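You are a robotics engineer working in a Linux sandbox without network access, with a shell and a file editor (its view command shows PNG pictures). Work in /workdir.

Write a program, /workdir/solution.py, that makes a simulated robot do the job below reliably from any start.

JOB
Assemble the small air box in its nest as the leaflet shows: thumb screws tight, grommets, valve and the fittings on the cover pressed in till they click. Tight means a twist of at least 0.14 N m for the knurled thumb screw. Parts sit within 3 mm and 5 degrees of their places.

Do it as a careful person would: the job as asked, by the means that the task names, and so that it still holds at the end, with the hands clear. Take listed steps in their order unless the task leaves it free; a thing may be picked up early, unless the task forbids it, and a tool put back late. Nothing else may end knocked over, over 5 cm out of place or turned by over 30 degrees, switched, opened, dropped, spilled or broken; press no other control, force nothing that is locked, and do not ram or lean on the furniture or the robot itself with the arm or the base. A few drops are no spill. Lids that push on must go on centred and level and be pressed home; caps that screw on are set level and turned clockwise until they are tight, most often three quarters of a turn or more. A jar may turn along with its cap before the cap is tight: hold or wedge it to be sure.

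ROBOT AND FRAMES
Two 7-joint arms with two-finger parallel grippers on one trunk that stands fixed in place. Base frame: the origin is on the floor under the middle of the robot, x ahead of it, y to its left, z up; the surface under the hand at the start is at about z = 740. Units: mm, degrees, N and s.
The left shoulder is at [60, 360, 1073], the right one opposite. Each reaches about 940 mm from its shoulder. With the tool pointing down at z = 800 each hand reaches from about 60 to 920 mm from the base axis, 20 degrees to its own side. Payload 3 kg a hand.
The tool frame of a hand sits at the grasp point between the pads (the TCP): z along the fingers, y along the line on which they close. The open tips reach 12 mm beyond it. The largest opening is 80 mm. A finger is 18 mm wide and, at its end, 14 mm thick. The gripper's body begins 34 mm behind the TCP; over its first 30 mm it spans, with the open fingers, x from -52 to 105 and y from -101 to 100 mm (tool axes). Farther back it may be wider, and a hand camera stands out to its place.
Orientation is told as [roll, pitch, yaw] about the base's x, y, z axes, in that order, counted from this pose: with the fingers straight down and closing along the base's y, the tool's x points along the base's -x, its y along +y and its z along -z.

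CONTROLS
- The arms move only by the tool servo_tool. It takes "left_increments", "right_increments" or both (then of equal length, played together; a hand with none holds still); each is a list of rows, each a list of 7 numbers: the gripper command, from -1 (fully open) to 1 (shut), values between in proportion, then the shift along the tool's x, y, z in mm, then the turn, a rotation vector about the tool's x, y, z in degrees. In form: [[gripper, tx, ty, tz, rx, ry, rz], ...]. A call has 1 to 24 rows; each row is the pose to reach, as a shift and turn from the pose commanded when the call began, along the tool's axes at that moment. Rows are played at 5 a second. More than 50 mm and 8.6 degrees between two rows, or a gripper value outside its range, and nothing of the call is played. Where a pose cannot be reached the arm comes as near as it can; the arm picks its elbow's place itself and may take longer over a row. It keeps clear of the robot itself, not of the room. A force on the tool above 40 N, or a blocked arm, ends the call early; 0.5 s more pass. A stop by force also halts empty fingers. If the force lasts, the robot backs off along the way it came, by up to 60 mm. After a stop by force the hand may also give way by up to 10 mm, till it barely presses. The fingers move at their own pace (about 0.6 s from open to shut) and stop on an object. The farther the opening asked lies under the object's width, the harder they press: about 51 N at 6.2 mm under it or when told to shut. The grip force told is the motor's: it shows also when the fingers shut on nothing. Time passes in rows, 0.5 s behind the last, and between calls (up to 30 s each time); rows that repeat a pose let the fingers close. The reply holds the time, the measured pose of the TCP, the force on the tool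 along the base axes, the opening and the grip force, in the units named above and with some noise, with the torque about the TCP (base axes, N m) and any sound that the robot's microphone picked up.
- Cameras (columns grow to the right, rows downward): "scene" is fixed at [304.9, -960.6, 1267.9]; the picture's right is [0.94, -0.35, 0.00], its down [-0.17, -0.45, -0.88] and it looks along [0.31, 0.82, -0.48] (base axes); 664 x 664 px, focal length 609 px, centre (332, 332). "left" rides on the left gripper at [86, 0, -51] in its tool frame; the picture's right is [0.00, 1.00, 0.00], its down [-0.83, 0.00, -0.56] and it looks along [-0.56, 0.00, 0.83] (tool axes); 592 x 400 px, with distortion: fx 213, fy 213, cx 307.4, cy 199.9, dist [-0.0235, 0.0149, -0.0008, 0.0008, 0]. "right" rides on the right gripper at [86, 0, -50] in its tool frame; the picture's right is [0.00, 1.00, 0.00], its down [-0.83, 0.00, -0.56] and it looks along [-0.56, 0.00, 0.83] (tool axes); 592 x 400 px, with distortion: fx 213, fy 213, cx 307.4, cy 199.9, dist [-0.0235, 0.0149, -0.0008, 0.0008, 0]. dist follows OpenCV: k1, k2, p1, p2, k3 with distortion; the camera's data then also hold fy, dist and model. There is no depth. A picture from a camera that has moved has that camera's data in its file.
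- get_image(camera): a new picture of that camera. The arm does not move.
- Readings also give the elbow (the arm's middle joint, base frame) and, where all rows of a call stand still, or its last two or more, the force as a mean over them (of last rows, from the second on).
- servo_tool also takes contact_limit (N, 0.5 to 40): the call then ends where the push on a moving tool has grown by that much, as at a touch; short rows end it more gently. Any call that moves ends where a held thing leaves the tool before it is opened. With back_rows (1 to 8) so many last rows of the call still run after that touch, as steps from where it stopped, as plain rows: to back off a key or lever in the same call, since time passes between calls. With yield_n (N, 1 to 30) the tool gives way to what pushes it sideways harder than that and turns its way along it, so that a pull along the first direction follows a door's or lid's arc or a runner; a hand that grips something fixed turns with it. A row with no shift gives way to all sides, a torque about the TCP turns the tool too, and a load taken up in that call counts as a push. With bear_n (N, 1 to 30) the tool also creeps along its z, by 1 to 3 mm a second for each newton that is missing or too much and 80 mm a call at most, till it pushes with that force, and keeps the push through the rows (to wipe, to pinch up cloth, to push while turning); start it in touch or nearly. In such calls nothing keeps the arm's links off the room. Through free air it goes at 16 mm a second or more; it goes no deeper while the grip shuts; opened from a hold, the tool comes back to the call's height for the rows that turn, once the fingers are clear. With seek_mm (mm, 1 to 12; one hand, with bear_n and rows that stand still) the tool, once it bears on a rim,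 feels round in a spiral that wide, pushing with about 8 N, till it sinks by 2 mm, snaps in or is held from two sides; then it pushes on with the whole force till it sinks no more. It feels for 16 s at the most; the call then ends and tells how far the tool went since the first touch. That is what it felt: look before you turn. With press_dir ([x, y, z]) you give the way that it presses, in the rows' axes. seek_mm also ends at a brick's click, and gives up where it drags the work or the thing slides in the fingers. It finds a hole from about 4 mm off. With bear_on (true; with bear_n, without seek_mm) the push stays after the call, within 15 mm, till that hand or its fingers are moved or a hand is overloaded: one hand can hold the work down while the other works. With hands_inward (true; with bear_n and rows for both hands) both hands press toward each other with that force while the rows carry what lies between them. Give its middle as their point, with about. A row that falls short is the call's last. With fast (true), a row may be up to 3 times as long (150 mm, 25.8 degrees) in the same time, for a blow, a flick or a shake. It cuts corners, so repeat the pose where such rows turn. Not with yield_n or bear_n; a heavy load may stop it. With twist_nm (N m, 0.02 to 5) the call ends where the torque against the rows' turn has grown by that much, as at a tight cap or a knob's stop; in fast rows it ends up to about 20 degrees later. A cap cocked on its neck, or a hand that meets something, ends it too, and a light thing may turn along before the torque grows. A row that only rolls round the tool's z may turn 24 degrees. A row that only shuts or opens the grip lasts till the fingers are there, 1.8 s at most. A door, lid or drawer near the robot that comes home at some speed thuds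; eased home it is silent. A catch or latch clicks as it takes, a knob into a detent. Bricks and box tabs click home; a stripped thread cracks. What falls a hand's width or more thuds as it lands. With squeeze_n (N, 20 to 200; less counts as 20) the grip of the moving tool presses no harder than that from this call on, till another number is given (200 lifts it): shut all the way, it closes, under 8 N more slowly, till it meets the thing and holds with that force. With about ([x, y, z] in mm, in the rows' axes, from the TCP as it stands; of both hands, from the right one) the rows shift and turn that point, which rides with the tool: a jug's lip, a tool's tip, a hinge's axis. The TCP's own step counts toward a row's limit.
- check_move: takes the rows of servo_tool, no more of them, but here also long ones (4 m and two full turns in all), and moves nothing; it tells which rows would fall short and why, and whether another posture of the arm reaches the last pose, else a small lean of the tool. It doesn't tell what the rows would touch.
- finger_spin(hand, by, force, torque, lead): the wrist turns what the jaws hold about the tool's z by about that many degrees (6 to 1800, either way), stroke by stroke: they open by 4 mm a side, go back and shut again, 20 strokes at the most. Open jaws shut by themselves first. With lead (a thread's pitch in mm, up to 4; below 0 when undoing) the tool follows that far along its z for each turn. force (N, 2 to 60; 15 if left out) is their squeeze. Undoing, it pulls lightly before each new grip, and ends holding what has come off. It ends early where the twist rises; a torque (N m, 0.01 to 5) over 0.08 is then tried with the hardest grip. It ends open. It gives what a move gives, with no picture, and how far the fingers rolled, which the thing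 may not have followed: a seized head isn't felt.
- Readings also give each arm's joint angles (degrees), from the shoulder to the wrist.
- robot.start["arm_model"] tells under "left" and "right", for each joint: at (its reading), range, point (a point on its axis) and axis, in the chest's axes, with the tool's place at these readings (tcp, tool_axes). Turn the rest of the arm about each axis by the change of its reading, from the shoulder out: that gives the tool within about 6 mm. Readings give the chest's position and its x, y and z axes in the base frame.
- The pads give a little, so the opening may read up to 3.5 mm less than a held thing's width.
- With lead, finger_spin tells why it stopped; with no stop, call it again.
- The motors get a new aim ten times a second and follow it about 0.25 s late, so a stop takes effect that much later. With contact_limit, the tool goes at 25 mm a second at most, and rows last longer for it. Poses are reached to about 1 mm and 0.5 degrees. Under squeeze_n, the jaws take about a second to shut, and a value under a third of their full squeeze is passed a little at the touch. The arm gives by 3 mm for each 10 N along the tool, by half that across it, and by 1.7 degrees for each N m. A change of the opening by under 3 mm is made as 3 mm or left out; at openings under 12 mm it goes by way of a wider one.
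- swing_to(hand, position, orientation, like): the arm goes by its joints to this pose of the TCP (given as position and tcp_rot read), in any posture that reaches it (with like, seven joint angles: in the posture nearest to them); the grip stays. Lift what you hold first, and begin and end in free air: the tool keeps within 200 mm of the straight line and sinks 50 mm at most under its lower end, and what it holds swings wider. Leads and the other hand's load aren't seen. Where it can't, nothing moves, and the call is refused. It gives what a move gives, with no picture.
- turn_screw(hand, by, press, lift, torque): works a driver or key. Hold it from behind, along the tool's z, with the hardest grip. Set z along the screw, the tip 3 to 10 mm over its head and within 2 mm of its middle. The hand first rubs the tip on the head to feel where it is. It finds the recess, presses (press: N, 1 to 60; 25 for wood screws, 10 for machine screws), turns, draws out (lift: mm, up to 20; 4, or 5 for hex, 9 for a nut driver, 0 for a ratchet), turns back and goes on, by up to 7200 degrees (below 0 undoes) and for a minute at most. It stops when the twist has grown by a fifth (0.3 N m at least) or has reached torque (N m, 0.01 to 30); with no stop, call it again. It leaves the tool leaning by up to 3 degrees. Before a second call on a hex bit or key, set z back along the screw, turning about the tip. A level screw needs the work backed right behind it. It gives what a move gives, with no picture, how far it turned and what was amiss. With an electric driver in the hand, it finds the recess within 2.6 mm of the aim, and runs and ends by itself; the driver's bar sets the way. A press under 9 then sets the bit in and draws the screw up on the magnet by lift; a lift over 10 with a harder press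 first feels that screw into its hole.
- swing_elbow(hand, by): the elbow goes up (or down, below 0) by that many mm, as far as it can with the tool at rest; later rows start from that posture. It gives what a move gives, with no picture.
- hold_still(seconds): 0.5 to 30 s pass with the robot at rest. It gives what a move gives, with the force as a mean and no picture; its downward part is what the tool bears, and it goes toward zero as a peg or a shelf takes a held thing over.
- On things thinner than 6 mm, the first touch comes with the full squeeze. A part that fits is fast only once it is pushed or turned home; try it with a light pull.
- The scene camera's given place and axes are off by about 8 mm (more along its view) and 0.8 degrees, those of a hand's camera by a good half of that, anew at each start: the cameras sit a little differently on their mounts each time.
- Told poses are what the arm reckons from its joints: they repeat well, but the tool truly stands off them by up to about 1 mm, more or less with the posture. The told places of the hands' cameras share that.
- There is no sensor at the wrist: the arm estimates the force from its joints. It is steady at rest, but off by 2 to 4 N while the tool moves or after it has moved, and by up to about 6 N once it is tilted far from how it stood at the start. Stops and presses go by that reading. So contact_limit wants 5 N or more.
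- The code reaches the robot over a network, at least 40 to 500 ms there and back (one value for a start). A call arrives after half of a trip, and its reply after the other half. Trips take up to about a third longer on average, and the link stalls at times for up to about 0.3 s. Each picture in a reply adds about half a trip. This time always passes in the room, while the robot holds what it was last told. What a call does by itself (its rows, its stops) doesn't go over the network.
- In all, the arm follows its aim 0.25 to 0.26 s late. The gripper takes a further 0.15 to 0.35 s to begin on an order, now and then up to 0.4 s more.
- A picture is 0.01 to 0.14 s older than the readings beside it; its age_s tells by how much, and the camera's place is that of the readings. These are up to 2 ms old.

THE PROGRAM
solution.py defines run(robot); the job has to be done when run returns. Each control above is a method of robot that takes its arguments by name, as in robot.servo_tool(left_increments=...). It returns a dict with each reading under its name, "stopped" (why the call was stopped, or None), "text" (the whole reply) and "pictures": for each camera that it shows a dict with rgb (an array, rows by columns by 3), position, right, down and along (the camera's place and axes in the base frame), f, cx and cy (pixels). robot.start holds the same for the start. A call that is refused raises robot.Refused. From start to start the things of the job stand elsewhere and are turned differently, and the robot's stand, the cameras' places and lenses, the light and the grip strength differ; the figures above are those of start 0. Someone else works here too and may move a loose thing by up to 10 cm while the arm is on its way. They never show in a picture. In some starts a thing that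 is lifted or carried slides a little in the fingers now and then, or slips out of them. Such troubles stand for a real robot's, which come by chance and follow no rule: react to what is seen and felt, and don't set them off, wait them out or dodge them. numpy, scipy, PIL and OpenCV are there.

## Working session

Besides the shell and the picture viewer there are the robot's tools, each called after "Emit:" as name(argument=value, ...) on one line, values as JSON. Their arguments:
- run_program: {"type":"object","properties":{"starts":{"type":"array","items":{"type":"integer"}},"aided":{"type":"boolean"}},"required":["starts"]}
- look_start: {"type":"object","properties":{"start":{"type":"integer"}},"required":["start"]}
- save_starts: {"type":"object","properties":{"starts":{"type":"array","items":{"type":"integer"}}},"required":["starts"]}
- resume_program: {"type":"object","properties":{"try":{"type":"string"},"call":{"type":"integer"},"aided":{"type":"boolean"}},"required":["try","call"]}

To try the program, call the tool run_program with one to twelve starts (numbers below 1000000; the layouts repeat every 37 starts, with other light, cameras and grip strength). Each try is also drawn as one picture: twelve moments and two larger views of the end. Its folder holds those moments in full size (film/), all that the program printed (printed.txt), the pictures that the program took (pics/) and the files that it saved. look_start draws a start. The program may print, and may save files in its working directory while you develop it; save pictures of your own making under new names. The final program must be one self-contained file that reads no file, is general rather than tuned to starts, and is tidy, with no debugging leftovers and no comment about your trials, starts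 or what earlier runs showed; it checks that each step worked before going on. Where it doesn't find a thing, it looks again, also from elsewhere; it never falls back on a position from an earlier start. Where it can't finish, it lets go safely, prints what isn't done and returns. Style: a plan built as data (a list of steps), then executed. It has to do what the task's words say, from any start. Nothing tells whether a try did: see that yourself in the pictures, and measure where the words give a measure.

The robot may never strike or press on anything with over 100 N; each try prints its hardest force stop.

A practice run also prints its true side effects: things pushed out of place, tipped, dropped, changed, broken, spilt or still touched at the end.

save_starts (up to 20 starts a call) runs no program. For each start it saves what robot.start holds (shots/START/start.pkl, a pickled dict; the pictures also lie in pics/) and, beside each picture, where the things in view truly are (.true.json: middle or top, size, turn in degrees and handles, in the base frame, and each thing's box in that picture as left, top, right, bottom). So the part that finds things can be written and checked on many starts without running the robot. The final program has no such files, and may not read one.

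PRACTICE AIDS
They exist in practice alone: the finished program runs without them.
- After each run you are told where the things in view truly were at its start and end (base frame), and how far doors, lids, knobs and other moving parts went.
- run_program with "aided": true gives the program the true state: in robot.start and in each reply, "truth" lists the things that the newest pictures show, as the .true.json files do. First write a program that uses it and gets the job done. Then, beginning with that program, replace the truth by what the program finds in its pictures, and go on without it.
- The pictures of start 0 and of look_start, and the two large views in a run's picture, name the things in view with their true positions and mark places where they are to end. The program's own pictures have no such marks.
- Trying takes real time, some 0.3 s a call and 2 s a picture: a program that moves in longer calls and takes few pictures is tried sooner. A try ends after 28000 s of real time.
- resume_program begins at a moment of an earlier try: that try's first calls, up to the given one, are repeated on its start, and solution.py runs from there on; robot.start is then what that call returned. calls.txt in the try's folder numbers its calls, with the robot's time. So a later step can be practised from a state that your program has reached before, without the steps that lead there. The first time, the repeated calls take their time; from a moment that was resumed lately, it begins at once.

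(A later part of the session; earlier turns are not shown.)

Emit:
run_program(starts=[0,1,3,5,7,9,16,31])

```text
start 0: the program ran to its end; ended at 1342 s after 741 calls; force stops 2, the hardest at 40 N; side effects: none; picture: runs/027_start0/film.png
truly, at the start (base frame, mm): water baffle middle [625.0, -568.0, 751.0], turned -74.0 degrees; support grid middle [715.0, 354.0, 744.0], turned -97.0 degrees; small filter element middle [417.0, 272.0, 758.0], turned -96.0 degrees; small air box cover middle [539.0, -384.0, 769.0], turned 116.0 degrees; brass bush middle [491.0, -80.0, 752.0], turned 118.0 degrees; brass bush middle [933.0, -365.0, 752.0], turned 106.0 degrees; brass bush middle [645.0, -215.0, 752.0], turned 102.0 degrees; flow straightener middle [809.0, -306.0, 766.0], turned -20.0 degrees; mounting grommet middle [715.0, 353.0, 758.0], turned -49.0 degrees; mounting grommet middle [523.0, 140.0, 749.0], turned 106.0 degrees; mounting grommet middle [818.0, -208.0, 759.0], turned 173.0 degrees; knurled thumb screw middle [592.0, 156.0, 748.0], turned -2.0 degrees; knurled thumb screw middle [537.0, 214.0, 748.0], turned 150.0 degrees; knurled thumb screw middle [715.0, -87.0, 751.0], turned 80.0 degrees; knurled thumb screw middle [798.0, -122.0, 765.0], turned -90.0 degrees; drain valve middle [625.0, 108.0, 749.0], turned -91.0 degrees
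truly, at the end (base frame, mm): small filter element middle [611.0, -49.0, 802.0], turned -90.0 degrees; small air box cover middle [610.0, -49.0, 832.0], turned -90.0 degrees; brass bush middle [581.0, -154.0, 776.0], turned -177.0 degrees; brass bush middle [641.0, -169.0, 771.0], turned -173.0 degrees; flow straightener middle [809.0, -306.0, 766.0], turned -20.0 degrees; mounting grommet middle [582.0, -160.0, 777.0], turned 14.0 degrees; mounting grommet middle [646.0, -167.0, 766.0], turned -135.0 degrees; knurled thumb screw middle [592.0, 156.0, 748.0], turned -2.0 degrees; knurled thumb screw middle [715.0, -87.0, 751.0], turned 80.0 degrees; knurled thumb screw middle [687.0, -120.0, 823.0], turned 82.0 degrees; blanking bung middle [748.0, -321.0, 764.0], turned -155.0 degrees; air temperature sensor middle [786.0, -248.0, 755.0], turned -90.0 degrees; breather elbow middle [885.0, -409.0, 748.0], turned -125.0 degrees; outlet dust cap middle [754.0, -385.0, 767.0], turned -157.0 degrees
fit_part: the right arm stopped: stopped in row 3 (right hand): the held thing left the tool; the commanded pose is now the measured one
fit_part: the grommet is not where it was thought to be
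fit_part: the bush has moved
fit_part: the bush is not where it was thought to be
fit_part: the hand met something on its way to the filter
fit_part: the hand met something on its way to the filter
run_down: a screw does not draw tight
run_down: a screw does not draw tight
run_down: a screw does not draw tight
run_down: a screw does not draw tight
run_down: a screw does not draw tight
run_down: a screw does not draw tight
run_down: a screw does not draw tight
run_down: a screw does not draw tight
FAILED at 12 t=1342 cpu=73 mem=328

start 1: the program ran to its end; ended at 4520 s after 2133 calls; force stops 1, the hardest at 40 N; side effects: none; picture: runs/027_start1/film.png
truly, at the start (base frame, mm): water baffle middle [697.0, -282.0, 753.0], turned 0.0 degrees; support grid middle [642.0, 303.0, 744.0], turned -72.0 degrees; small filter element middle [447.0, 255.0, 758.0], turned 63.0 degrees; small air box cover middle [424.0, -340.0, 769.0], turned 167.0 degrees; brass bush middle [755.0, 110.0, 752.0], turned -52.0 degrees; brass bush middle [436.0, 110.0, 752.0], turned -117.0 degrees; brass bush middle [777.0, -339.0, 752.0], turned 170.0 degrees; flow straightener middle [803.0, -460.0, 753.0], turned 122.0 degrees; mounting grommet middle [612.0, 115.0, 749.0], turned 20.0 degrees; mounting grommet middle [691.0, 140.0, 749.0], turned 156.0 degrees; mounting grommet middle [702.0, -26.0, 760.0], turned -90.0 degrees; knurled thumb screw middle [748.0, 22.0, 765.0], turned -90.0 degrees; knurled thumb screw middle [773.0, 216.0, 748.0], turned -115.0 degrees; knurled thumb screw middle [673.0, -72.0, 765.0], turned -109.0 degrees; knurled thumb screw middle [888.0, -347.0, 748.0], turned -46.0 degrees; drain valve middle [669.0, 201.0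, 748.0], turned 11.0 degrees
truly, at the end (base frame, mm): small air box cover middle [560.0, -51.0, 832.0], turned -90.0 degrees; brass bush middle [594.0, -169.0, 771.0], turned -39.0 degrees; brass bush middle [526.0, 68.0, 771.0], turned -65.0 degrees; brass bush middle [525.0, -168.0, 771.0], turned -179.0 degrees; flow straightener middle [803.0, -460.0, 753.0], turned 122.0 degrees; mounting grommet middle [526.0, 68.0, 766.0], turned 6.0 degrees; mounting grommet middle [594.0, -168.0, 766.0], turned -112.0 degrees; mounting grommet middle [526.0, -168.0, 766.0], turned -26.0 degrees; knurled thumb screw middle [637.0, -121.0, 819.0], turned -55.0 degrees; knurled thumb screw middle [483.0, -120.0, 819.0], turned 6.0 degrees; knurled thumb screw middle [483.0, 20.0, 819.0], turned -129.0 degrees; knurled thumb screw middle [637.0, 19.0, 819.0], turned -127.0 degrees; blanking bung middle [589.0, -3.0, 838.0], turned 89.0 degrees; air temperature sensor middle [613.0, -513.0, 749.0], turned -164.0 degrees; breather elbow middle [323.0, -102.0, 748.0], turned -179.0 degrees; outlet dust cap middle [720.0, -422.0, 767.0], turned 178.0 degrees
fit_part: the cover lies 3.3 mm and 0.1 degrees off its place
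   twist -0.162 True
   twist -0.08 True
   twist -0.103 True
   twist -0.115 True
fit_part: the bung is not where it was thought to be
fit_part: the elbow does not come to lie as needed
fit_part: the elbow does not come to lie as needed
fit_part: the elbow does not come to lie as needed
fit_part: the elbow does not come to lie as needed
fit_part: the elbow does not come to lie as needed
fit_part: the elbow does not come to lie as needed
fit_part: the elbow does not come to lie as needed
fit_part: the elbow does not come to lie as needed
FAILED at 24 t=4520 cpu=267 mem=330

start 3: the program ran to its end; ended at 757 s after 454 calls; force stops 0; side effects: none; picture: runs/027_start3/film.png
truly, at the start (base frame, mm): water baffle middle [747.0, -132.0, 753.0], turned 0.0 degrees; support grid middle [876.0, 432.0, 744.0], turned 82.0 degrees; small filter element middle [539.0, 350.0, 758.0], turned -92.0 degrees; small air box cover middle [445.0, -274.0, 769.0], turned 72.0 degrees; brass bush middle [714.0, -87.0, 752.0], turned 27.0 degrees; brass bush middle [730.0, -50.0, 755.0], turned -165.0 degrees; brass bush middle [723.0, 1.0, 755.0], turned 88.0 degrees; flow straightener middle [786.0, -278.0, 766.0], turned -38.0 degrees; mounting grommet middle [497.0, 148.0, 749.0], turned 83.0 degrees; mounting grommet middle [734.0, 357.0, 749.0], turned 44.0 degrees; mounting grommet middle [855.0, 341.0, 749.0], turned -180.0 degrees; knurled thumb screw middle [803.0, 259.0, 748.0], turned 24.0 degrees; knurled thumb screw middle [798.0, 124.0, 765.0], turned -90.0 degrees; knurled thumb screw middle [905.0, -168.0, 748.0], turned -40.0 degrees; knurled thumb screw middle [798.0, 28.0, 765.0], turned -90.0 degrees; drain valve middle [748.0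, 458.0, 749.0], turned 96.0 degrees
truly, at the end (base frame, mm): water baffle middle [609.0, 118.0, 762.0], turned -90.0 degrees; support grid middle [875.0, 432.0, 744.0], turned 82.0 degrees; small filter element middle [539.0, 350.0, 758.0], turned -92.0 degrees; small air box cover middle [445.0, -274.0, 769.0], turned 72.0 degrees; brass bush middle [645.0, -17.0, 772.0], turned -43.0 degrees; brass bush middle [577.0, -18.0, 771.0], turned -60.0 degrees; flow straightener middle [786.0, -278.0, 766.0], turned -38.0 degrees; mounting grommet middle [576.0, -18.0, 766.0], turned -119.0 degrees; mounting grommet middle [645.0, -17.0, 767.0], turned 6.0 degrees; knurled thumb screw middle [803.0, 259.0, 748.0], turned 24.0 degrees; knurled thumb screw middle [798.0, 124.0, 765.0], turned -90.0 degrees; knurled thumb screw middle [905.0, -168.0, 748.0], turned -40.0 degrees; knurled thumb screw middle [798.0, 28.0, 765.0], turned -90.0 degrees; blanking bung middle [795.0, -56.0, 750.0], turned -103.0 degrees; air temperature sensor middle [786.0, -98.0, 755.0], turned -90.0 degrees; breather elbow middle [795.0, -145.0, 759.0], turned -90.0 degrees
fit_part: there was no way to grip the grid
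fit_part: there was no way to grip the grid
fit_part: there was no way to grip the grid
fit_part: there was no way to grip the grid
fit_part: there was no way to grip the grid
fit_part: there was no way to grip the grid
fit_part: there was no way to grip the grid
fit_part: there was no way to grip the grid
FAILED at 8 t=575 cpu=44 mem=329

start 5: the program ran to its end; ended at 902 s after 467 calls; force stops 1, the hardest at 44 N; side effects: none; picture: runs/027_start5/film.png
truly, at the start (base frame, mm): water baffle middle [925.0, -331.0, 751.0], turned -1.0 degrees; support grid middle [733.0, 405.0, 744.0], turned -161.0 degrees; small filter element middle [542.0, 282.0, 758.0], turned 89.0 degrees; small air box cover middle [474.0, -317.0, 769.0], turned -138.0 degrees; brass bush middle [717.0, 249.0, 752.0], turned 27.0 degrees; brass bush middle [592.0, -158.0, 752.0], turned 129.0 degrees; brass bush middle [676.0, -161.0, 752.0], turned 112.0 degrees; flow straightener middle [781.0, -320.0, 766.0], turned -90.0 degrees; mounting grommet middle [750.0, 381.0, 749.0], turned 124.0 degrees; mounting grommet middle [728.0, 297.0, 749.0], turned -116.0 degrees; mounting grommet middle [804.0, -157.0, 752.0], turned 7.0 degrees; knurled thumb screw middle [678.0, 173.0, 748.0], turned -66.0 degrees; knurled thumb screw middle [655.0, -212.0, 748.0], turned 63.0 degrees; knurled thumb screw middle [798.0, -24.0, 765.0], turned -90.0 degrees; knurled thumb screw middle [836.0, -230.0, 748.0], turned 57.0 degrees; drain valve middle [718.0, 317.0, 752.0], turned -165.0 degrees
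truly, at the end (base frame, mm): water baffle middle [925.0, -331.0, 751.0], turned -1.0 degrees; support grid middle [733.0, 405.0, 744.0], turned -161.0 degrees; small filter element middle [542.0, 282.0, 758.0], turned 89.0 degrees; small air box cover middle [474.0, -317.0, 769.0], turned -138.0 degrees; brass bush middle [717.0, 249.0, 752.0], turned 27.0 degrees; brass bush middle [592.0, -158.0, 752.0], turned 129.0 degrees; brass bush middle [676.0, -161.0, 752.0], turned 112.0 degrees; flow straightener middle [781.0, -320.0, 766.0], turned -90.0 degrees; mounting grommet middle [577.0, -119.0, 766.0], turned 104.0 degrees; mounting grommet middle [575.0, 117.0, 766.0], turned -154.0 degrees; mounting grommet middle [807.0, -157.0, 752.0], turned -5.0 degrees; knurled thumb screw middle [678.0, 173.0, 748.0], turned -66.0 degrees; knurled thumb screw middle [655.0, -212.0, 748.0], turned 63.0 degrees; knurled thumb screw middle [798.0, -24.0, 765.0], turned -90.0 degrees; knurled thumb screw middle [836.0, -230.0, 748.0], turned 57.0 degrees; drain valve middle [719.0, 313.0, 749.0], turned -156.0 degrees
fit_part: the jaws did not close on the grommet as planned
fit_part: the grommet is not where it was thought to be
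fit_part: the grommet is not where it was thought to be
fit_part: the grommet is not in the hand
fit_part: the grommet is not where it was thought to be
fit_part: the grommet is not where it was thought to be
fit_part: the grommet has moved
fit_part: the grommet is not where it was thought to be
fit_part: the grommet is not where it was thought to be
FAILED at 2 t=880 cpu=117 mem=326

start 7: the program ran to its end; ended at 937 s after 531 calls; force stops 1, the hardest at 40 N; side effects: none; picture: runs/027_start7/film.png
truly, at the start (base frame, mm): water baffle middle [674.0, -508.0, 751.0], turned -111.0 degrees; support grid middle [700.0, 287.0, 744.0], turned 173.0 degrees; small filter element middle [484.0, 311.0, 758.0], turned 71.0 degrees; small air box cover middle [465.0, -351.0, 769.0], turned -76.0 degrees; brass bush middle [403.0, -65.0, 752.0], turned -28.0 degrees; brass bush middle [873.0, -359.0, 752.0], turned 104.0 degrees; brass bush middle [796.0, -287.0, 752.0], turned 17.0 degrees; flow straightener middle [665.0, -304.0, 761.0], turned -99.0 degrees; mounting grommet middle [681.0, 260.0, 750.0], turned 58.0 degrees; mounting grommet middle [643.0, 116.0, 749.0], turned 6.0 degrees; knurled thumb screw middle [743.0, 106.0, 751.0], turned -15.0 degrees; knurled thumb screw middle [557.0, 153.0, 751.0], turned 44.0 degrees; knurled thumb screw middle [748.0, -74.0, 765.0], turned -90.0 degrees; knurled thumb screw middle [844.0, -288.0, 751.0], turned -106.0 degrees; drain valve middle [703.0, -204.0, 748.0], turned 118.0 degrees; blanking bung middle [711.0, -384.0, 763.0], turned 67.0 degrees
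truly, at the end (base frame, mm): water baffle middle [674.0, -508.0, 751.0], turned -111.0 degrees; support grid middle [700.0, 287.0, 744.0], turned 173.0 degrees; small filter element middle [484.0, 311.0, 758.0], turned 71.0 degrees; small air box cover middle [315.0, 81.0, 769.0], turned 0.0 degrees; brass bush middle [403.0, -65.0, 752.0], turned -28.0 degrees; brass bush middle [873.0, -359.0, 752.0], turned 104.0 degrees; brass bush middle [796.0, -287.0, 752.0], turned 17.0 degrees; flow straightener middle [665.0, -304.0, 761.0], turned -99.0 degrees; mounting grommet middle [374.0, -160.0, 749.0], turned 79.0 degrees; mounting grommet middle [526.0, -168.0, 766.0], turned -142.0 degrees; mounting grommet middle [526.0, 68.0, 766.0], turned 55.0 degrees; knurled thumb screw middle [743.0, 106.0, 751.0], turned -15.0 degrees; knurled thumb screw middle [557.0, 153.0, 751.0], turned 44.0 degrees; knurled thumb screw middle [748.0, -74.0, 765.0], turned -90.0 degrees; knurled thumb screw middle [844.0, -288.0, 751.0], turned -106.0 degrees; drain valve middle [703.0, -204.0, 748.0], turned 118.0 degrees
fit_part: the left arm stopped: stopped in row 1 (left hand): the held thing left the tool; the commanded pose is now the measured one
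fit_part: the grommet is not in the hand
fit_part: the grommet is not in the hand
fit_part: the grommet has moved
fit_part: the grommet is not where it was thought to be
fit_part: the grommet is not where it was thought to be
fit_part: the grommet is not where it was thought to be
fit_part: the grommet is not where it was thought to be
fit_part: there was no way to grip the grommet
FAILED at 2 t=937 cpu=152 mem=336

start 9: the program ran to its end; ended at 940 s after 534 calls; force stops 2, the hardest at 40 N; side effects: none; picture: runs/027_start9/film.png
truly, at the start (base frame, mm): water baffle middle [697.0, -282.0, 753.0], turned 0.0 degrees; support grid middle [629.0, 250.0, 744.0], turned -81.0 degrees; small filter element middle [440.0, 217.0, 758.0], turned -72.0 degrees; small air box cover middle [428.0, -382.0, 769.0], turned -165.0 degrees; brass bush middle [739.0, 165.0, 752.0], turned 130.0 degrees; brass bush middle [787.0, 51.0, 746.0], turned 65.0 degrees; brass bush middle [702.0, -170.0, 755.0], turned -90.0 degrees; flow straightener middle [758.0, -297.0, 766.0], turned -105.0 degrees; mounting grommet middle [634.0, 298.0, 749.0], turned 29.0 degrees; mounting grommet middle [720.0, 268.0, 749.0], turned -129.0 degrees; mounting grommet middle [731.0, 214.0, 749.0], turned 151.0 degrees; knurled thumb screw middle [748.0, 22.0, 765.0], turned -90.0 degrees; knurled thumb screw middle [748.0, -26.0, 765.0], turned -90.0 degrees; knurled thumb screw middle [645.0, 125.0, 748.0], turned 142.0 degrees; knurled thumb screw middle [668.0, -228.0, 751.0], turned 71.0 degrees; drain valve middle [598.0, 244.0, 748.0], turned -82.0 degrees
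truly, at the end (base frame, mm): water baffle middle [697.0, -282.0, 753.0], turned 0.0 degrees; support grid middle [632.0, 254.0, 744.0], turned -80.0 degrees; small filter element middle [440.0, 217.0, 758.0], turned -72.0 degrees; small air box cover middle [428.0, -382.0, 769.0], turned -165.0 degrees; brass bush middle [595.0, -167.0, 771.0], turned 119.0 degrees; brass bush middle [527.0, -167.0, 771.0], turned 46.0 degrees; flow straightener middle [758.0, -297.0, 766.0], turned -105.0 degrees; mounting grommet middle [595.0, -167.0, 766.0], turned -24.0 degrees; mounting grommet middle [527.0, -168.0, 766.0], turned -24.0 degrees; knurled thumb screw middle [748.0, 22.0, 765.0], turned -90.0 degrees; knurled thumb screw middle [748.0, -26.0, 765.0], turned -90.0 degrees; knurled thumb screw middle [645.0, 125.0, 748.0], turned 142.0 degrees; knurled thumb screw middle [668.0, -228.0, 751.0], turned 71.0 degrees; drain valve middle [598.0, 244.0, 748.0], turned -82.0 degrees; blanking bung middle [530.0, -208.0, 750.0], turned -177.0 degrees; air temperature sensor middle [736.0, -248.0, 755.0], turned -90.0 degrees
fit_part: the left arm stopped: stopped in row 7 (left hand): the held thing left the tool; the commanded pose is now the measured one
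fit_part: the grommet is not in the hand
fit_part: the baffle is not where it was thought to be
fit_part: the hand met something on its way to the baffle
fit_part: the hand met something on its way to the baffle
fit_part: the hand met something on its way to the baffle
fit_part: the hand met something on its way to the baffle
fit_part: the hand met something on its way to the baffle
fit_part: the hand met something on its way to the baffle
fit_part: the hand met something on its way to the baffle
FAILED at 6 t=705 cpu=95 mem=329

start 16: the program ran to its end; ended at 997 s after 595 calls; force stops 1, the hardest at 40 N; side effects: none; picture: runs/027_start16/film.png
truly, at the start (base frame, mm): water baffle middle [925.0, -171.0, 751.0], turned 44.0 degrees; support grid middle [803.0, 464.0, 744.0], turned 2.0 degrees; small filter element middle [605.0, 412.0, 758.0], turned -85.0 degrees; small air box cover middle [526.0, -154.0, 769.0], turned 178.0 degrees; brass bush middle [752.0, 76.0, 755.0], turned -90.0 degrees; brass bush middle [752.0, 28.0, 755.0], turned -90.0 degrees; brass bush middle [678.0, -288.0, 752.0], turned -52.0 degrees; flow straightener middle [854.0, -265.0, 753.0], turned -95.0 degrees; mounting grommet middle [498.0, 341.0, 749.0], turned 59.0 degrees; mounting grommet middle [780.0, 398.0, 749.0], turned -103.0 degrees; mounting grommet middle [707.0, 329.0, 749.0], turned -27.0 degrees; knurled thumb screw middle [793.0, 288.0, 748.0], turned -23.0 degrees; knurled thumb screw middle [717.0, 196.0, 748.0], turned 118.0 degrees; knurled thumb screw middle [735.0, -58.0, 751.0], turned 83.0 degrees; knurled thumb screw middle [789.0, -61.0, 757.0], turned 135.0 degrees; drain valve middle [698.0, 445.0, 748.0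], turned 98.0 degrees
truly, at the end (base frame, mm): water baffle middle [925.0, -171.0, 751.0], turned 44.0 degrees; support grid middle [803.0, 464.0, 744.0], turned 2.0 degrees; small filter element middle [605.0, 412.0, 758.0], turned -85.0 degrees; small air box cover middle [526.0, -154.0, 769.0], turned 178.0 degrees; brass bush middle [576.0, -19.0, 771.0], turned 0.0 degrees; brass bush middle [576.0, 218.0, 771.0], turned -135.0 degrees; brass bush middle [678.0, -288.0, 752.0], turned -52.0 degrees; flow straightener middle [854.0, -265.0, 753.0], turned -95.0 degrees; mounting grommet middle [577.0, -19.0, 766.0], turned 158.0 degrees; mounting grommet middle [645.0, -18.0, 766.0], turned 77.0 degrees; mounting grommet middle [576.0, 217.0, 766.0], turned -66.0 degrees; knurled thumb screw middle [793.0, 288.0, 748.0], turned -23.0 degrees; knurled thumb screw middle [717.0, 196.0, 748.0], turned 118.0 degrees; knurled thumb screw middle [735.0, -58.0, 751.0], turned 83.0 degrees; knurled thumb screw middle [789.0, -61.0, 757.0], turned 135.0 degrees; drain valve middle [698.0, 445.0, 748.0], turned 98.0 degrees
fit_part: the bush is not where it was thought to be
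fit_part: the right arm stopped: right hand out of reach, approached as far as the arm can
fit_part: the right arm stopped: right hand out of reach, approached as far as the arm can
fit_part: the right arm stopped: right hand out of reach, approached as far as the arm can
fit_part: the right arm stopped: right hand out of reach, approached as far as the arm can
fit_part: the right arm stopped: right hand out of reach, approached as far as the arm can
fit_part: the right arm stopped: right hand out of reach, approached as far as the arm can
fit_part: the right arm stopped: right hand out of reach, approached as far as the arm can
fit_part: the right arm stopped: right hand out of reach, approached as far as the arm can
FAILED at 5 t=997 cpu=193 mem=334

start 31: the program ran to its end; ended at 836 s after 409 calls; force stops 0; side effects: none; picture: runs/027_start31/film.png
truly, at the start (base frame, mm): water baffle middle [914.0, -357.0, 751.0], turned 104.0 degrees; support grid middle [710.0, 233.0, 744.0], turned -96.0 degrees; small filter element middle [522.0, 251.0, 758.0], turned 56.0 degrees; small air box cover middle [507.0, -397.0, 769.0], turned 164.0 degrees; brass bush middle [752.0, -74.0, 755.0], turned -90.0 degrees; brass bush middle [470.0, -83.0, 752.0], turned 95.0 degrees; brass bush middle [722.0, -256.0, 752.0], turned 52.0 degrees; flow straightener middle [690.0, -329.0, 753.0], turned 121.0 degrees; mounting grommet middle [801.0, 243.0, 749.0], turned 0.0 degrees; mounting grommet middle [717.0, 316.0, 758.0], turned -15.0 degrees; mounting grommet middle [795.0, 134.0, 749.0], turned 16.0 degrees; knurled thumb screw middle [667.0, -238.0, 748.0], turned -71.0 degrees; knurled thumb screw middle [711.0, -125.0, 751.0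], turned -100.0 degrees; knurled thumb screw middle [818.0, 187.0, 751.0], turned -34.0 degrees; knurled thumb screw middle [709.0, -383.0, 751.0], turned -112.0 degrees; drain valve middle [745.0, 184.0, 748.0], turned -80.0 degrees
truly, at the end (base frame, mm): water baffle middle [914.0, -357.0, 751.0], turned 104.0 degrees; support grid middle [710.0, 233.0, 744.0], turned -96.0 degrees; small air box cover middle [507.0, -397.0, 769.0], turned 164.0 degrees; brass bush middle [752.0, -74.0, 755.0], turned -90.0 degrees; brass bush middle [470.0, -83.0, 752.0], turned 95.0 degrees; brass bush middle [722.0, -256.0, 752.0], turned 52.0 degrees; flow straightener middle [690.0, -329.0, 753.0], turned 121.0 degrees; mounting grommet middle [382.0, 62.0, 749.0], turned 79.0 degrees; mounting grommet middle [576.0, -168.0, 766.0], turned 81.0 degrees; knurled thumb screw middle [667.0, -238.0, 748.0], turned -71.0 degrees; knurled thumb screw middle [711.0, -125.0, 751.0], turned -100.0 degrees; knurled thumb screw middle [818.0, 187.0, 751.0], turned -34.0 degrees; knurled thumb screw middle [709.0, -383.0, 751.0], turned -112.0 degrees; drain valve middle [745.0, 183.0, 748.0], turned -80.0 degrees; blanking bung middle [740.0, 147.0, 759.0], turned -106.0 degrees; air temperature sensor middle [664.0, -466.0, 749.0], turned 143.0 degrees
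fit_part: the grommet has moved
fit_part: the right arm stopped: stopped in row 9 (right hand): the held thing left the tool; the commanded pose is now the measured one
fit_part: the right arm stopped: stopped in row 1 (right hand): the held thing left the tool; the commanded pose is now the measured one
fit_part: the grommet is not where it was thought to be
fit_part: the grommet is not in the hand
fit_part: the right arm stopped: right hand out of reach, approached as far as the arm can
fit_part: the right arm stopped: right hand out of reach, approached as far as the arm can
fit_part: the left arm stopped: left hand out of reach, approached as far as the arm can
fit_part: the left arm stopped: left hand out of reach, approached as far as the arm can
fit_part: the left arm stopped: left hand out of reach, approached as far as the arm can
fit_part: the left arm stopped: left hand out of reach, approached as far as the arm can
FAILED at 2 t=808 cpu=106 mem=326
```

```bash
cd /workdir && wc -l src/* && ls runs | tail -20
```

```text
   89 src/10_geom.py
  150 src/20_shape.py
  102 src/25_parts.py
   89 src/28_hand.py
  252 src/30_view.py
  128 src/40_arm.py
  319 src/50_find.py
  226 src/60_plan.py
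  191 src/65_bench.py
  300 src/70_job.py
   46 src/80_run.py
 1892 total
024_start2
025_start0
025_start1
025_start5
026_start0
026_start1
026_start16
026_start3
026_start31
026_start5
026_start7
026_start9
027_start0
027_start1
027_start16
027_start3
027_start31
027_start5
027_start7
027_start9
```

```bash
cd /workdir && cat src/70_job.py
```

```text
# -------------------------------------------------------------------- the job

@dataclass(frozen=True, eq=False)
class Seat:
    """Where a part goes, in the frame of its base. Heights count from there."""
    kind: str
    base: str
    pose: np.ndarray
    entry: float            # the height at which the part meets the rim of its place
    let_go: float           # the height at which the jaws may open
    push: float = 0         # the force with which it is pushed home
    clicks: bool = False


class Job(Bench):
    """Picks parts up and fits them."""

    def __init__(self, robot, wanted):
        super().__init__(robot, wanted)
        self.sore, self.filled, self.random = [], {}, np.random.default_rng(0)

    def seated(self, seat, above=0.0):
        return Thing(seat.kind, SHAPES[seat.kind], raised(self.the(seat.base).pose @ seat.pose, above))

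    def stops(self, kind, arms, choice=None, as_it_is=None):
        """Sites on the bare table where a part can be set down."""
        (x, y), relief = self.the("housing").pose[:2, 3], self.relief()
        return [site(thing, arms, relief, self.sore, choice, HANDLING[kind].rights, price)
                for spot in free_spots(kind, self.arms, relief, (x - 240, x + 100, y - 450, y + 450), 2)
                for thing, price in resting(kind, spot, as_it_is)]

    def way(self, thing, seat):
        """The moves that take a part to its seat. Without a seat, or from a tight spot, the one that takes it into the open."""
        relief = self.relief()
        start = [site(thing, self.arms, relief, self.sore)]
        ends = [site(self.seated(seat, seat.let_go), self.arms, relief, self.sore)] if seat else self.stops(thing.kind, self.arms)
        way = cheapest_way(start, ends)
        if seat and not (way and way[0].price < 5):
            way = cheapest_way(start, ends, self.stops(thing.kind, self.arms))
        effort = way[0].effort if way else np.inf
        if effort > 5.5 and not HANDLING[thing.kind].large:
            tight = pinch(thing, self.arms, self.relief(thing), self.sore, self.random)
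            if tight.prices.min() + 2.5 < effort:
                return cheapest_way([tight], self.stops(thing.kind, self.arms, tight.grasps, thing.pose[:3, :3])) or way
        return way

    def choose(self, seat):
        """The part that is easiest to take to a seat, and an arm for it."""
        if not self.loose(seat.kind):
            self.search(seat.kind)
        relief = self.relief()
        end = site(self.seated(seat, seat.let_go), self.arms, relief)
        moves = [Move(site(thing, self.arms, relief, self.sore), end) for thing in self.loose(seat.kind)]
        move = min(moves, key=lambda m: min(m.price, m.start.prices.min() + 6, 99) - 3 * m.start.thing.score)
        return move.start.thing, self.arms[move.arm] if move.price < np.inf else self.nearer_arm(move.start.thing.middle)

    def take(self, move):
        """Grips a part and lifts it."""
        arm, thing, handling = self.arms[move.arm], move.start.thing, HANDLING[move.start.thing.kind]
        self.travel(arm, raised(move.take, 35), move.opening)
        seen = fit(thing, [arm.look()], self.beside(thing), (5, 3, 2, 1.5), SLIDING, thing)
        if seen.score < 0.15:
            raise Setback(f"the {thing.kind} has moved")
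        tool = shifted(move.take, 0.75 * (seen.middle - thing.middle))
        self.sore.append(tool)
        arm.settle(raised(tool, 28))
        if arm.feel(tool) > 2:
            raise Setback(f"the hand met something on its way to the {thing.kind}")
        arm.jaws(move.width - 3.5 if handling.soft else 0, squeeze_n=handling.squeeze)
        as_planned = (-6 if handling.soft else -4.5) < arm.opening - move.width < 2.5
        if not (as_planned or move.start.pinched and arm.opening > 3):
            arm.jaws(move.opening)
            raise Setback(f"the jaws did not close on the {thing.kind} as planned")
        self.things.remove(thing)
        arm.held = thing.at(shifted(inverse(move.grasp), (tool - arm.pose)[2, 3] * arm.pose[2, :3]))
        arm.width = move.width if as_planned else arm.opening + 1
        arm.move(raised(arm.pose, 35), speed=70)
        self.check_load(arm, arm.look())
        self.sore.pop()
        return arm

    def check_load(self, arm, view):
        """Measures how the held part lies between the jaws."""
        held, view = arm.held, view.from_tool()
        slides = [held.pose] + [shifted(held.pose, d * way) for d in (-3, 3, 7) for way in (Z, -arm.pose[2, :3])] \
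            + [twisted(held.pose, turn(Y, a), 7 * Z) for a in (-14, 14)]
        fits = [fit(held.at(T), [view], (), (4, 3, 2, 1.5), IN_JAWS, held.at(T)) for T in slides]
        best = max(fits, key=lambda t: t.score * (1.2 if t is fits[0] else 1))
        if best.score > 0.2:
            arm.held = best
        elif arm.grip_force < 3 or arm.opening < arm.width - 5:
            raise Setback(f"the {held.kind} is not in the hand")

    def grasp(self, arm):
        """The grasp that a hand has, as the only choice."""
        return inverse(arm.held.pose)[None], np.array([arm.width]), np.zeros(1)

    def release(self, arm, opening):
        thing, arm.held = arm.held.at(arm.pose @ arm.held.pose), None
        self.things.append(thing)
        arm.jaws(opening)
        arm.move(raised(arm.pose, 25), speed=70)
        return thing

    def set_down(self, arm, end=None):
        """Sets the held part on the table: at a planned site if that will do, else at the easiest."""
        kind, choice = arm.held.kind, self.grasp(arm)
        sites = [site(end.thing, [arm], self.relief(), self.sore, choice, HANDLING[kind].rights)] if end else []
        if not sites or sites[0].prices.min() > 8:
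            sites += self.stops(kind, [arm], choice, (arm.pose @ arm.held.pose)[:3, :3])
        best = min(sites, key=lambda s: s.prices.min(), default=None)
        if not best or best.prices.min() == np.inf:
            raise Setback(f"there is no place for the {kind}")
        self.travel(arm, raised(best.tools[0, 0], 14))
        arm.feel(raised(best.tools[0, 0], -2))
        return self.release(arm, best.openings[0, 0])

    def insert(self, arm, seat, base=None):
        """Puts the held part into its place and lets it go. The base is looked at from there, unless it is given."""
        known, hover, hidden = self.the(seat.base), seat.entry + 14, bool(base)
        target = site(self.seated(seat, seat.let_go), [arm], self.relief(), self.sore, choice=self.grasp(arm))
        if target.prices.min() == np.inf:
            raise Setback(f"the {seat.kind} can't be fitted with this grasp")
        base, home = base or known, inverse(known.pose) @ raised(target.tools[0, 0], -seat.let_go) @ arm.held.pose

        def tool(above):
            return raised(base.pose @ home @ inverse(arm.held.pose), above)

        def high():
            return arm.pose[2, 3] - tool(0)[2, 3]

        self.travel(arm, tool(hover))
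        for _ in range(3):
            for _ in range(3):
                view = arm.look()
                self.check_load(arm, view)
                base = base if hidden else self.sighted(known, [view])
                miss = gap(arm.pose, tool(hover))
                arm.settle(tool(hover))
                if miss[0] < 1.5 and miss[1] < 2:
                    break
            arm.feel(tool(seat.let_go - 1.5))
            caught = False
            if high() > seat.let_go + 1.5:
                arm.bear(20 if seat.clicks else 10, 3, seek_mm=3)
                caught = seat.clicks and "sank" in arm.trouble and high() < seat.entry + 1
            if caught or high() < seat.let_go + 2.5:
                return self.release(arm, target.openings[0, 0])
            arm.move(tool(hover), speed=70)
        self.sore.append(tool(seat.let_go))
        raise Setback(f"the {seat.kind} does not go in")

    def upright(self, arm, point, opening, *without):
        """The best pose with the tool straight down at a point."""
        tools, relief = frame(point, turn(Z, np.arange(0, 360, 15)) @ DOWN), self.relief(*without)
        postures, room = arm.chain.solve(np.concatenate([tools, [arm.pose]]))
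        prices = relief.crowding(tools, BODY, BODY_GRADES) + relief.crowding(tools, finger_points(opening), FINGER_GRADES) \
            + abs(postures[:-1] - postures[-1]).max(1) / 300 + 5 * (1 - room[:-1] / 40).clip(0) ** 2
        return tools[np.argmin(prices)]

    def press(self, arm, thing, seat, clicks):
        """Pushes a part home with the shut fingertips, harder and harder till it has clicked."""
        top = place(self.seated(seat).pose, (0, 0, thing.shape.skin[:, 2].max()))
        tool = self.upright(arm, top + TIP * Z, 0, thing)
        self.travel(arm, raised(tool, seat.entry + 5), 0)
        arm.feel(raised(tool, -4))
        if arm.pose[2, 3] - tool[2, 3] > -3:
            arm.bear(seat.push, 8)
        for pace in (1, 2.5, 4.5) if seat.clicks else ():
            if arm.clicks == clicks or arm.pose[2, 3] - tool[2, 3] > 3:
                arm.bear(15)
                arm.play([raised(arm.pose, -depth) for depth in np.arange(pace, 16, pace)])
                arm.bear(8)
        high = arm.pose[2, 3] - tool[2, 3]
        arm.move(raised(tool, 25), speed=70)
        if abs(high) > (3.5 if arm.clicks > clicks else 2.4):
            raise Setback(f"the {seat.kind} does not sit as deep as it should")

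    def check_seat(self, arm, thing, seat):
        """Looks whether a part lies as it should on its base."""
        views = self.look_round(arm, thing.skin[::len(thing.skin) // 30], (140, 180, 230), 3, self.relief(thing))
        base, seen = self.the(seat.base), fit(thing, views, self.beside(thing))
        thing.pose, symmetry = base.pose @ inverse(self.sighted(base, views).pose) @ seen.pose, HANDLING[seat.kind].symmetry
        misses = [gap(thing.pose, self.seated(seat).pose @ flat(0, 0, 0, k * 360 / symmetry)) for k in range(symmetry)]
        distance, turned = min(misses, key=lambda miss: miss[1])
        if seen.score < 0.2 or distance > 2 or turned > (1.5 if thing.shape.radius > 50 else 3):
            raise Setback(f"the {seat.kind} lies {distance:.1f} mm and {turned:.1f} degrees off its place")

    def clear_off(self, thing):
        """Sets aside what lies on a large part."""
        outline = cv2.convexHull(thing.skin[:, :2].astype("f4"))
        for rider in (t for t in self.loose() if t.kind in SMALL):
            if max(cv2.pointPolygonTest(outline, tuple(p[:2]), True) for p in rider.skin[::5]) > 1:
                self.examine(self.nearer_arm(rider.middle), rider)
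                self.carry(rider, None)

    def make_room(self, thing):
        """Sets aside the nearest loose thing that may be in the way of the hand."""
        def distance(other):
            return np.linalg.norm(other.skin - thing.middle, axis=1).min()

        for other in sorted((t for t in self.loose() if t is not thing and distance(t) < 110), key=distance):
            if self.way(other, None):
                self.examine(self.nearer_arm(other.middle), other)
                self.carry(other, None)
                return

    def carry(self, thing, seat):
        """Takes a part to its seat, by way of the table if one grasp won't do. Gives the arm and the part."""
        for _ in range(6):
            way = self.way(thing, seat)
            if not way:
                if seat:
                    self.make_room(thing)
                raise Setback(f"there was no way to grip the {thing.kind}")
            arm = self.arms[way[0].arm]
            if seat and len(way) == 1 and not way[0].start.pinched:
                base = None
                if seat.kind in LARGE:      # it will hide its base, so that is looked at first
                    self.travel(arm, raised(way[0].give, 60), 80)
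                    base = self.sighted(self.the(seat.base), [arm.look()])
                return arm, self.insert(self.take(way[0]), seat, base)
            thing = self.set_down(self.take(way[0]), way[0].end)
            self.examine(self.arms[way[len(way) > 1].arm], thing)
            if not seat:
                return arm, thing
        raise Setback(f"the {thing.kind} does not come to lie as needed")

    def fit_part(self, seat):
        thing, arm = self.choose(seat)
        self.examine(arm, thing)
        if thing.kind in LARGE:
            self.clear_off(thing)
        clicks = {arm: arm.clicks for arm in self.arms}
        arm, thing = self.carry(thing, seat)
        if seat.push:
            self.press(arm, thing, seat, clicks[arm])
            thing.pose = raised(thing.pose, self.seated(seat).pose[2, 3] - thing.pose[2, 3])
        if HANDLING[seat.kind].symmetry <= 2:
            self.check_seat(arm, thing, seat)
        self.fitted.append(thing)
        self.filled[seat] = thing, arm

    def over_screw(self, seat):
        """Brings the open jaws round the head of a screw."""
        (screw, arm), cover = self.filled[seat], self.the("cover")
        head = inverse(cover.pose) @ self.upright(arm, place(screw.pose, (0, 0, 43.5)), 32, screw)
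        self.travel(arm, raised(cover.pose @ head, 30), 32)
        head = self.sighted(cover, [arm.look()]).pose @ head
        arm.settle(raised(head, 18))
        if arm.feel(head) > 3:
            raise Setback("the hand met something on its way to a screw")
        return arm

    def run_down(self, seat):
        """Spins a screw in till it bears on the cover."""
        arm, screw = self.over_screw(seat), self.filled[seat][0]
        for _ in range(4):
            arm.read(arm.robot.finger_spin(hand=arm.side, by=1800, force=15, torque=0.18, lead=0.8))
            if "twist" in arm.trouble:
                break
        else:
            raise Setback("a screw does not draw tight")
        arm.jaws(32)
        screw.pose = self.seated(seat, -5.5).pose

    def tighten(self, seat):
        """Gives a screw a last turn with the hardest grip."""
        arm = self.over_screw(seat)
        for _ in range(6):
            start = arm.pose
            arm.jaws(0, squeeze_n=200)
            arm.play([start @ flat(0, 0, 0, a) for a in range(3, 46, 3)], twist_nm=0.3)
            tight = bool(arm.trouble)
            if tight:
                arm.play([arm.pose @ flat(0, 0, 0, a) for a in (3, 6, 9, 9)])
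            twist = -np.mean([arm.jaws(0) or arm.torque[2] for _ in range(4)])
            arm.jaws(32)
            twist += np.mean([arm.jaws(32) or arm.torque[2] for _ in range(4)])
            print("   twist", round(twist, 3), tight)
            arm.move(start)
            if tight:
                return
        raise Setback("a screw does not get tight")

    def recover(self):
        """After a setback: hands up, and what they hold back on the table."""
        for arm in self.arms:
            if arm.held:
                try:
                    arm.play(between(arm.pose, raised(arm.pose, 20), 14))
                    self.check_load(arm, arm.look())
                    self.set_down(arm)
                except Setback:
                    if arm.held:
                        self.last_seen[arm.held.kind], arm.held = place(arm.pose, arm.held.middle), None
                        self.refuted.clear()
            if arm.pose[2, 3] < TABLE + 160:
                arm.play(between(arm.pose, raised(arm.pose, 30), 14))
```

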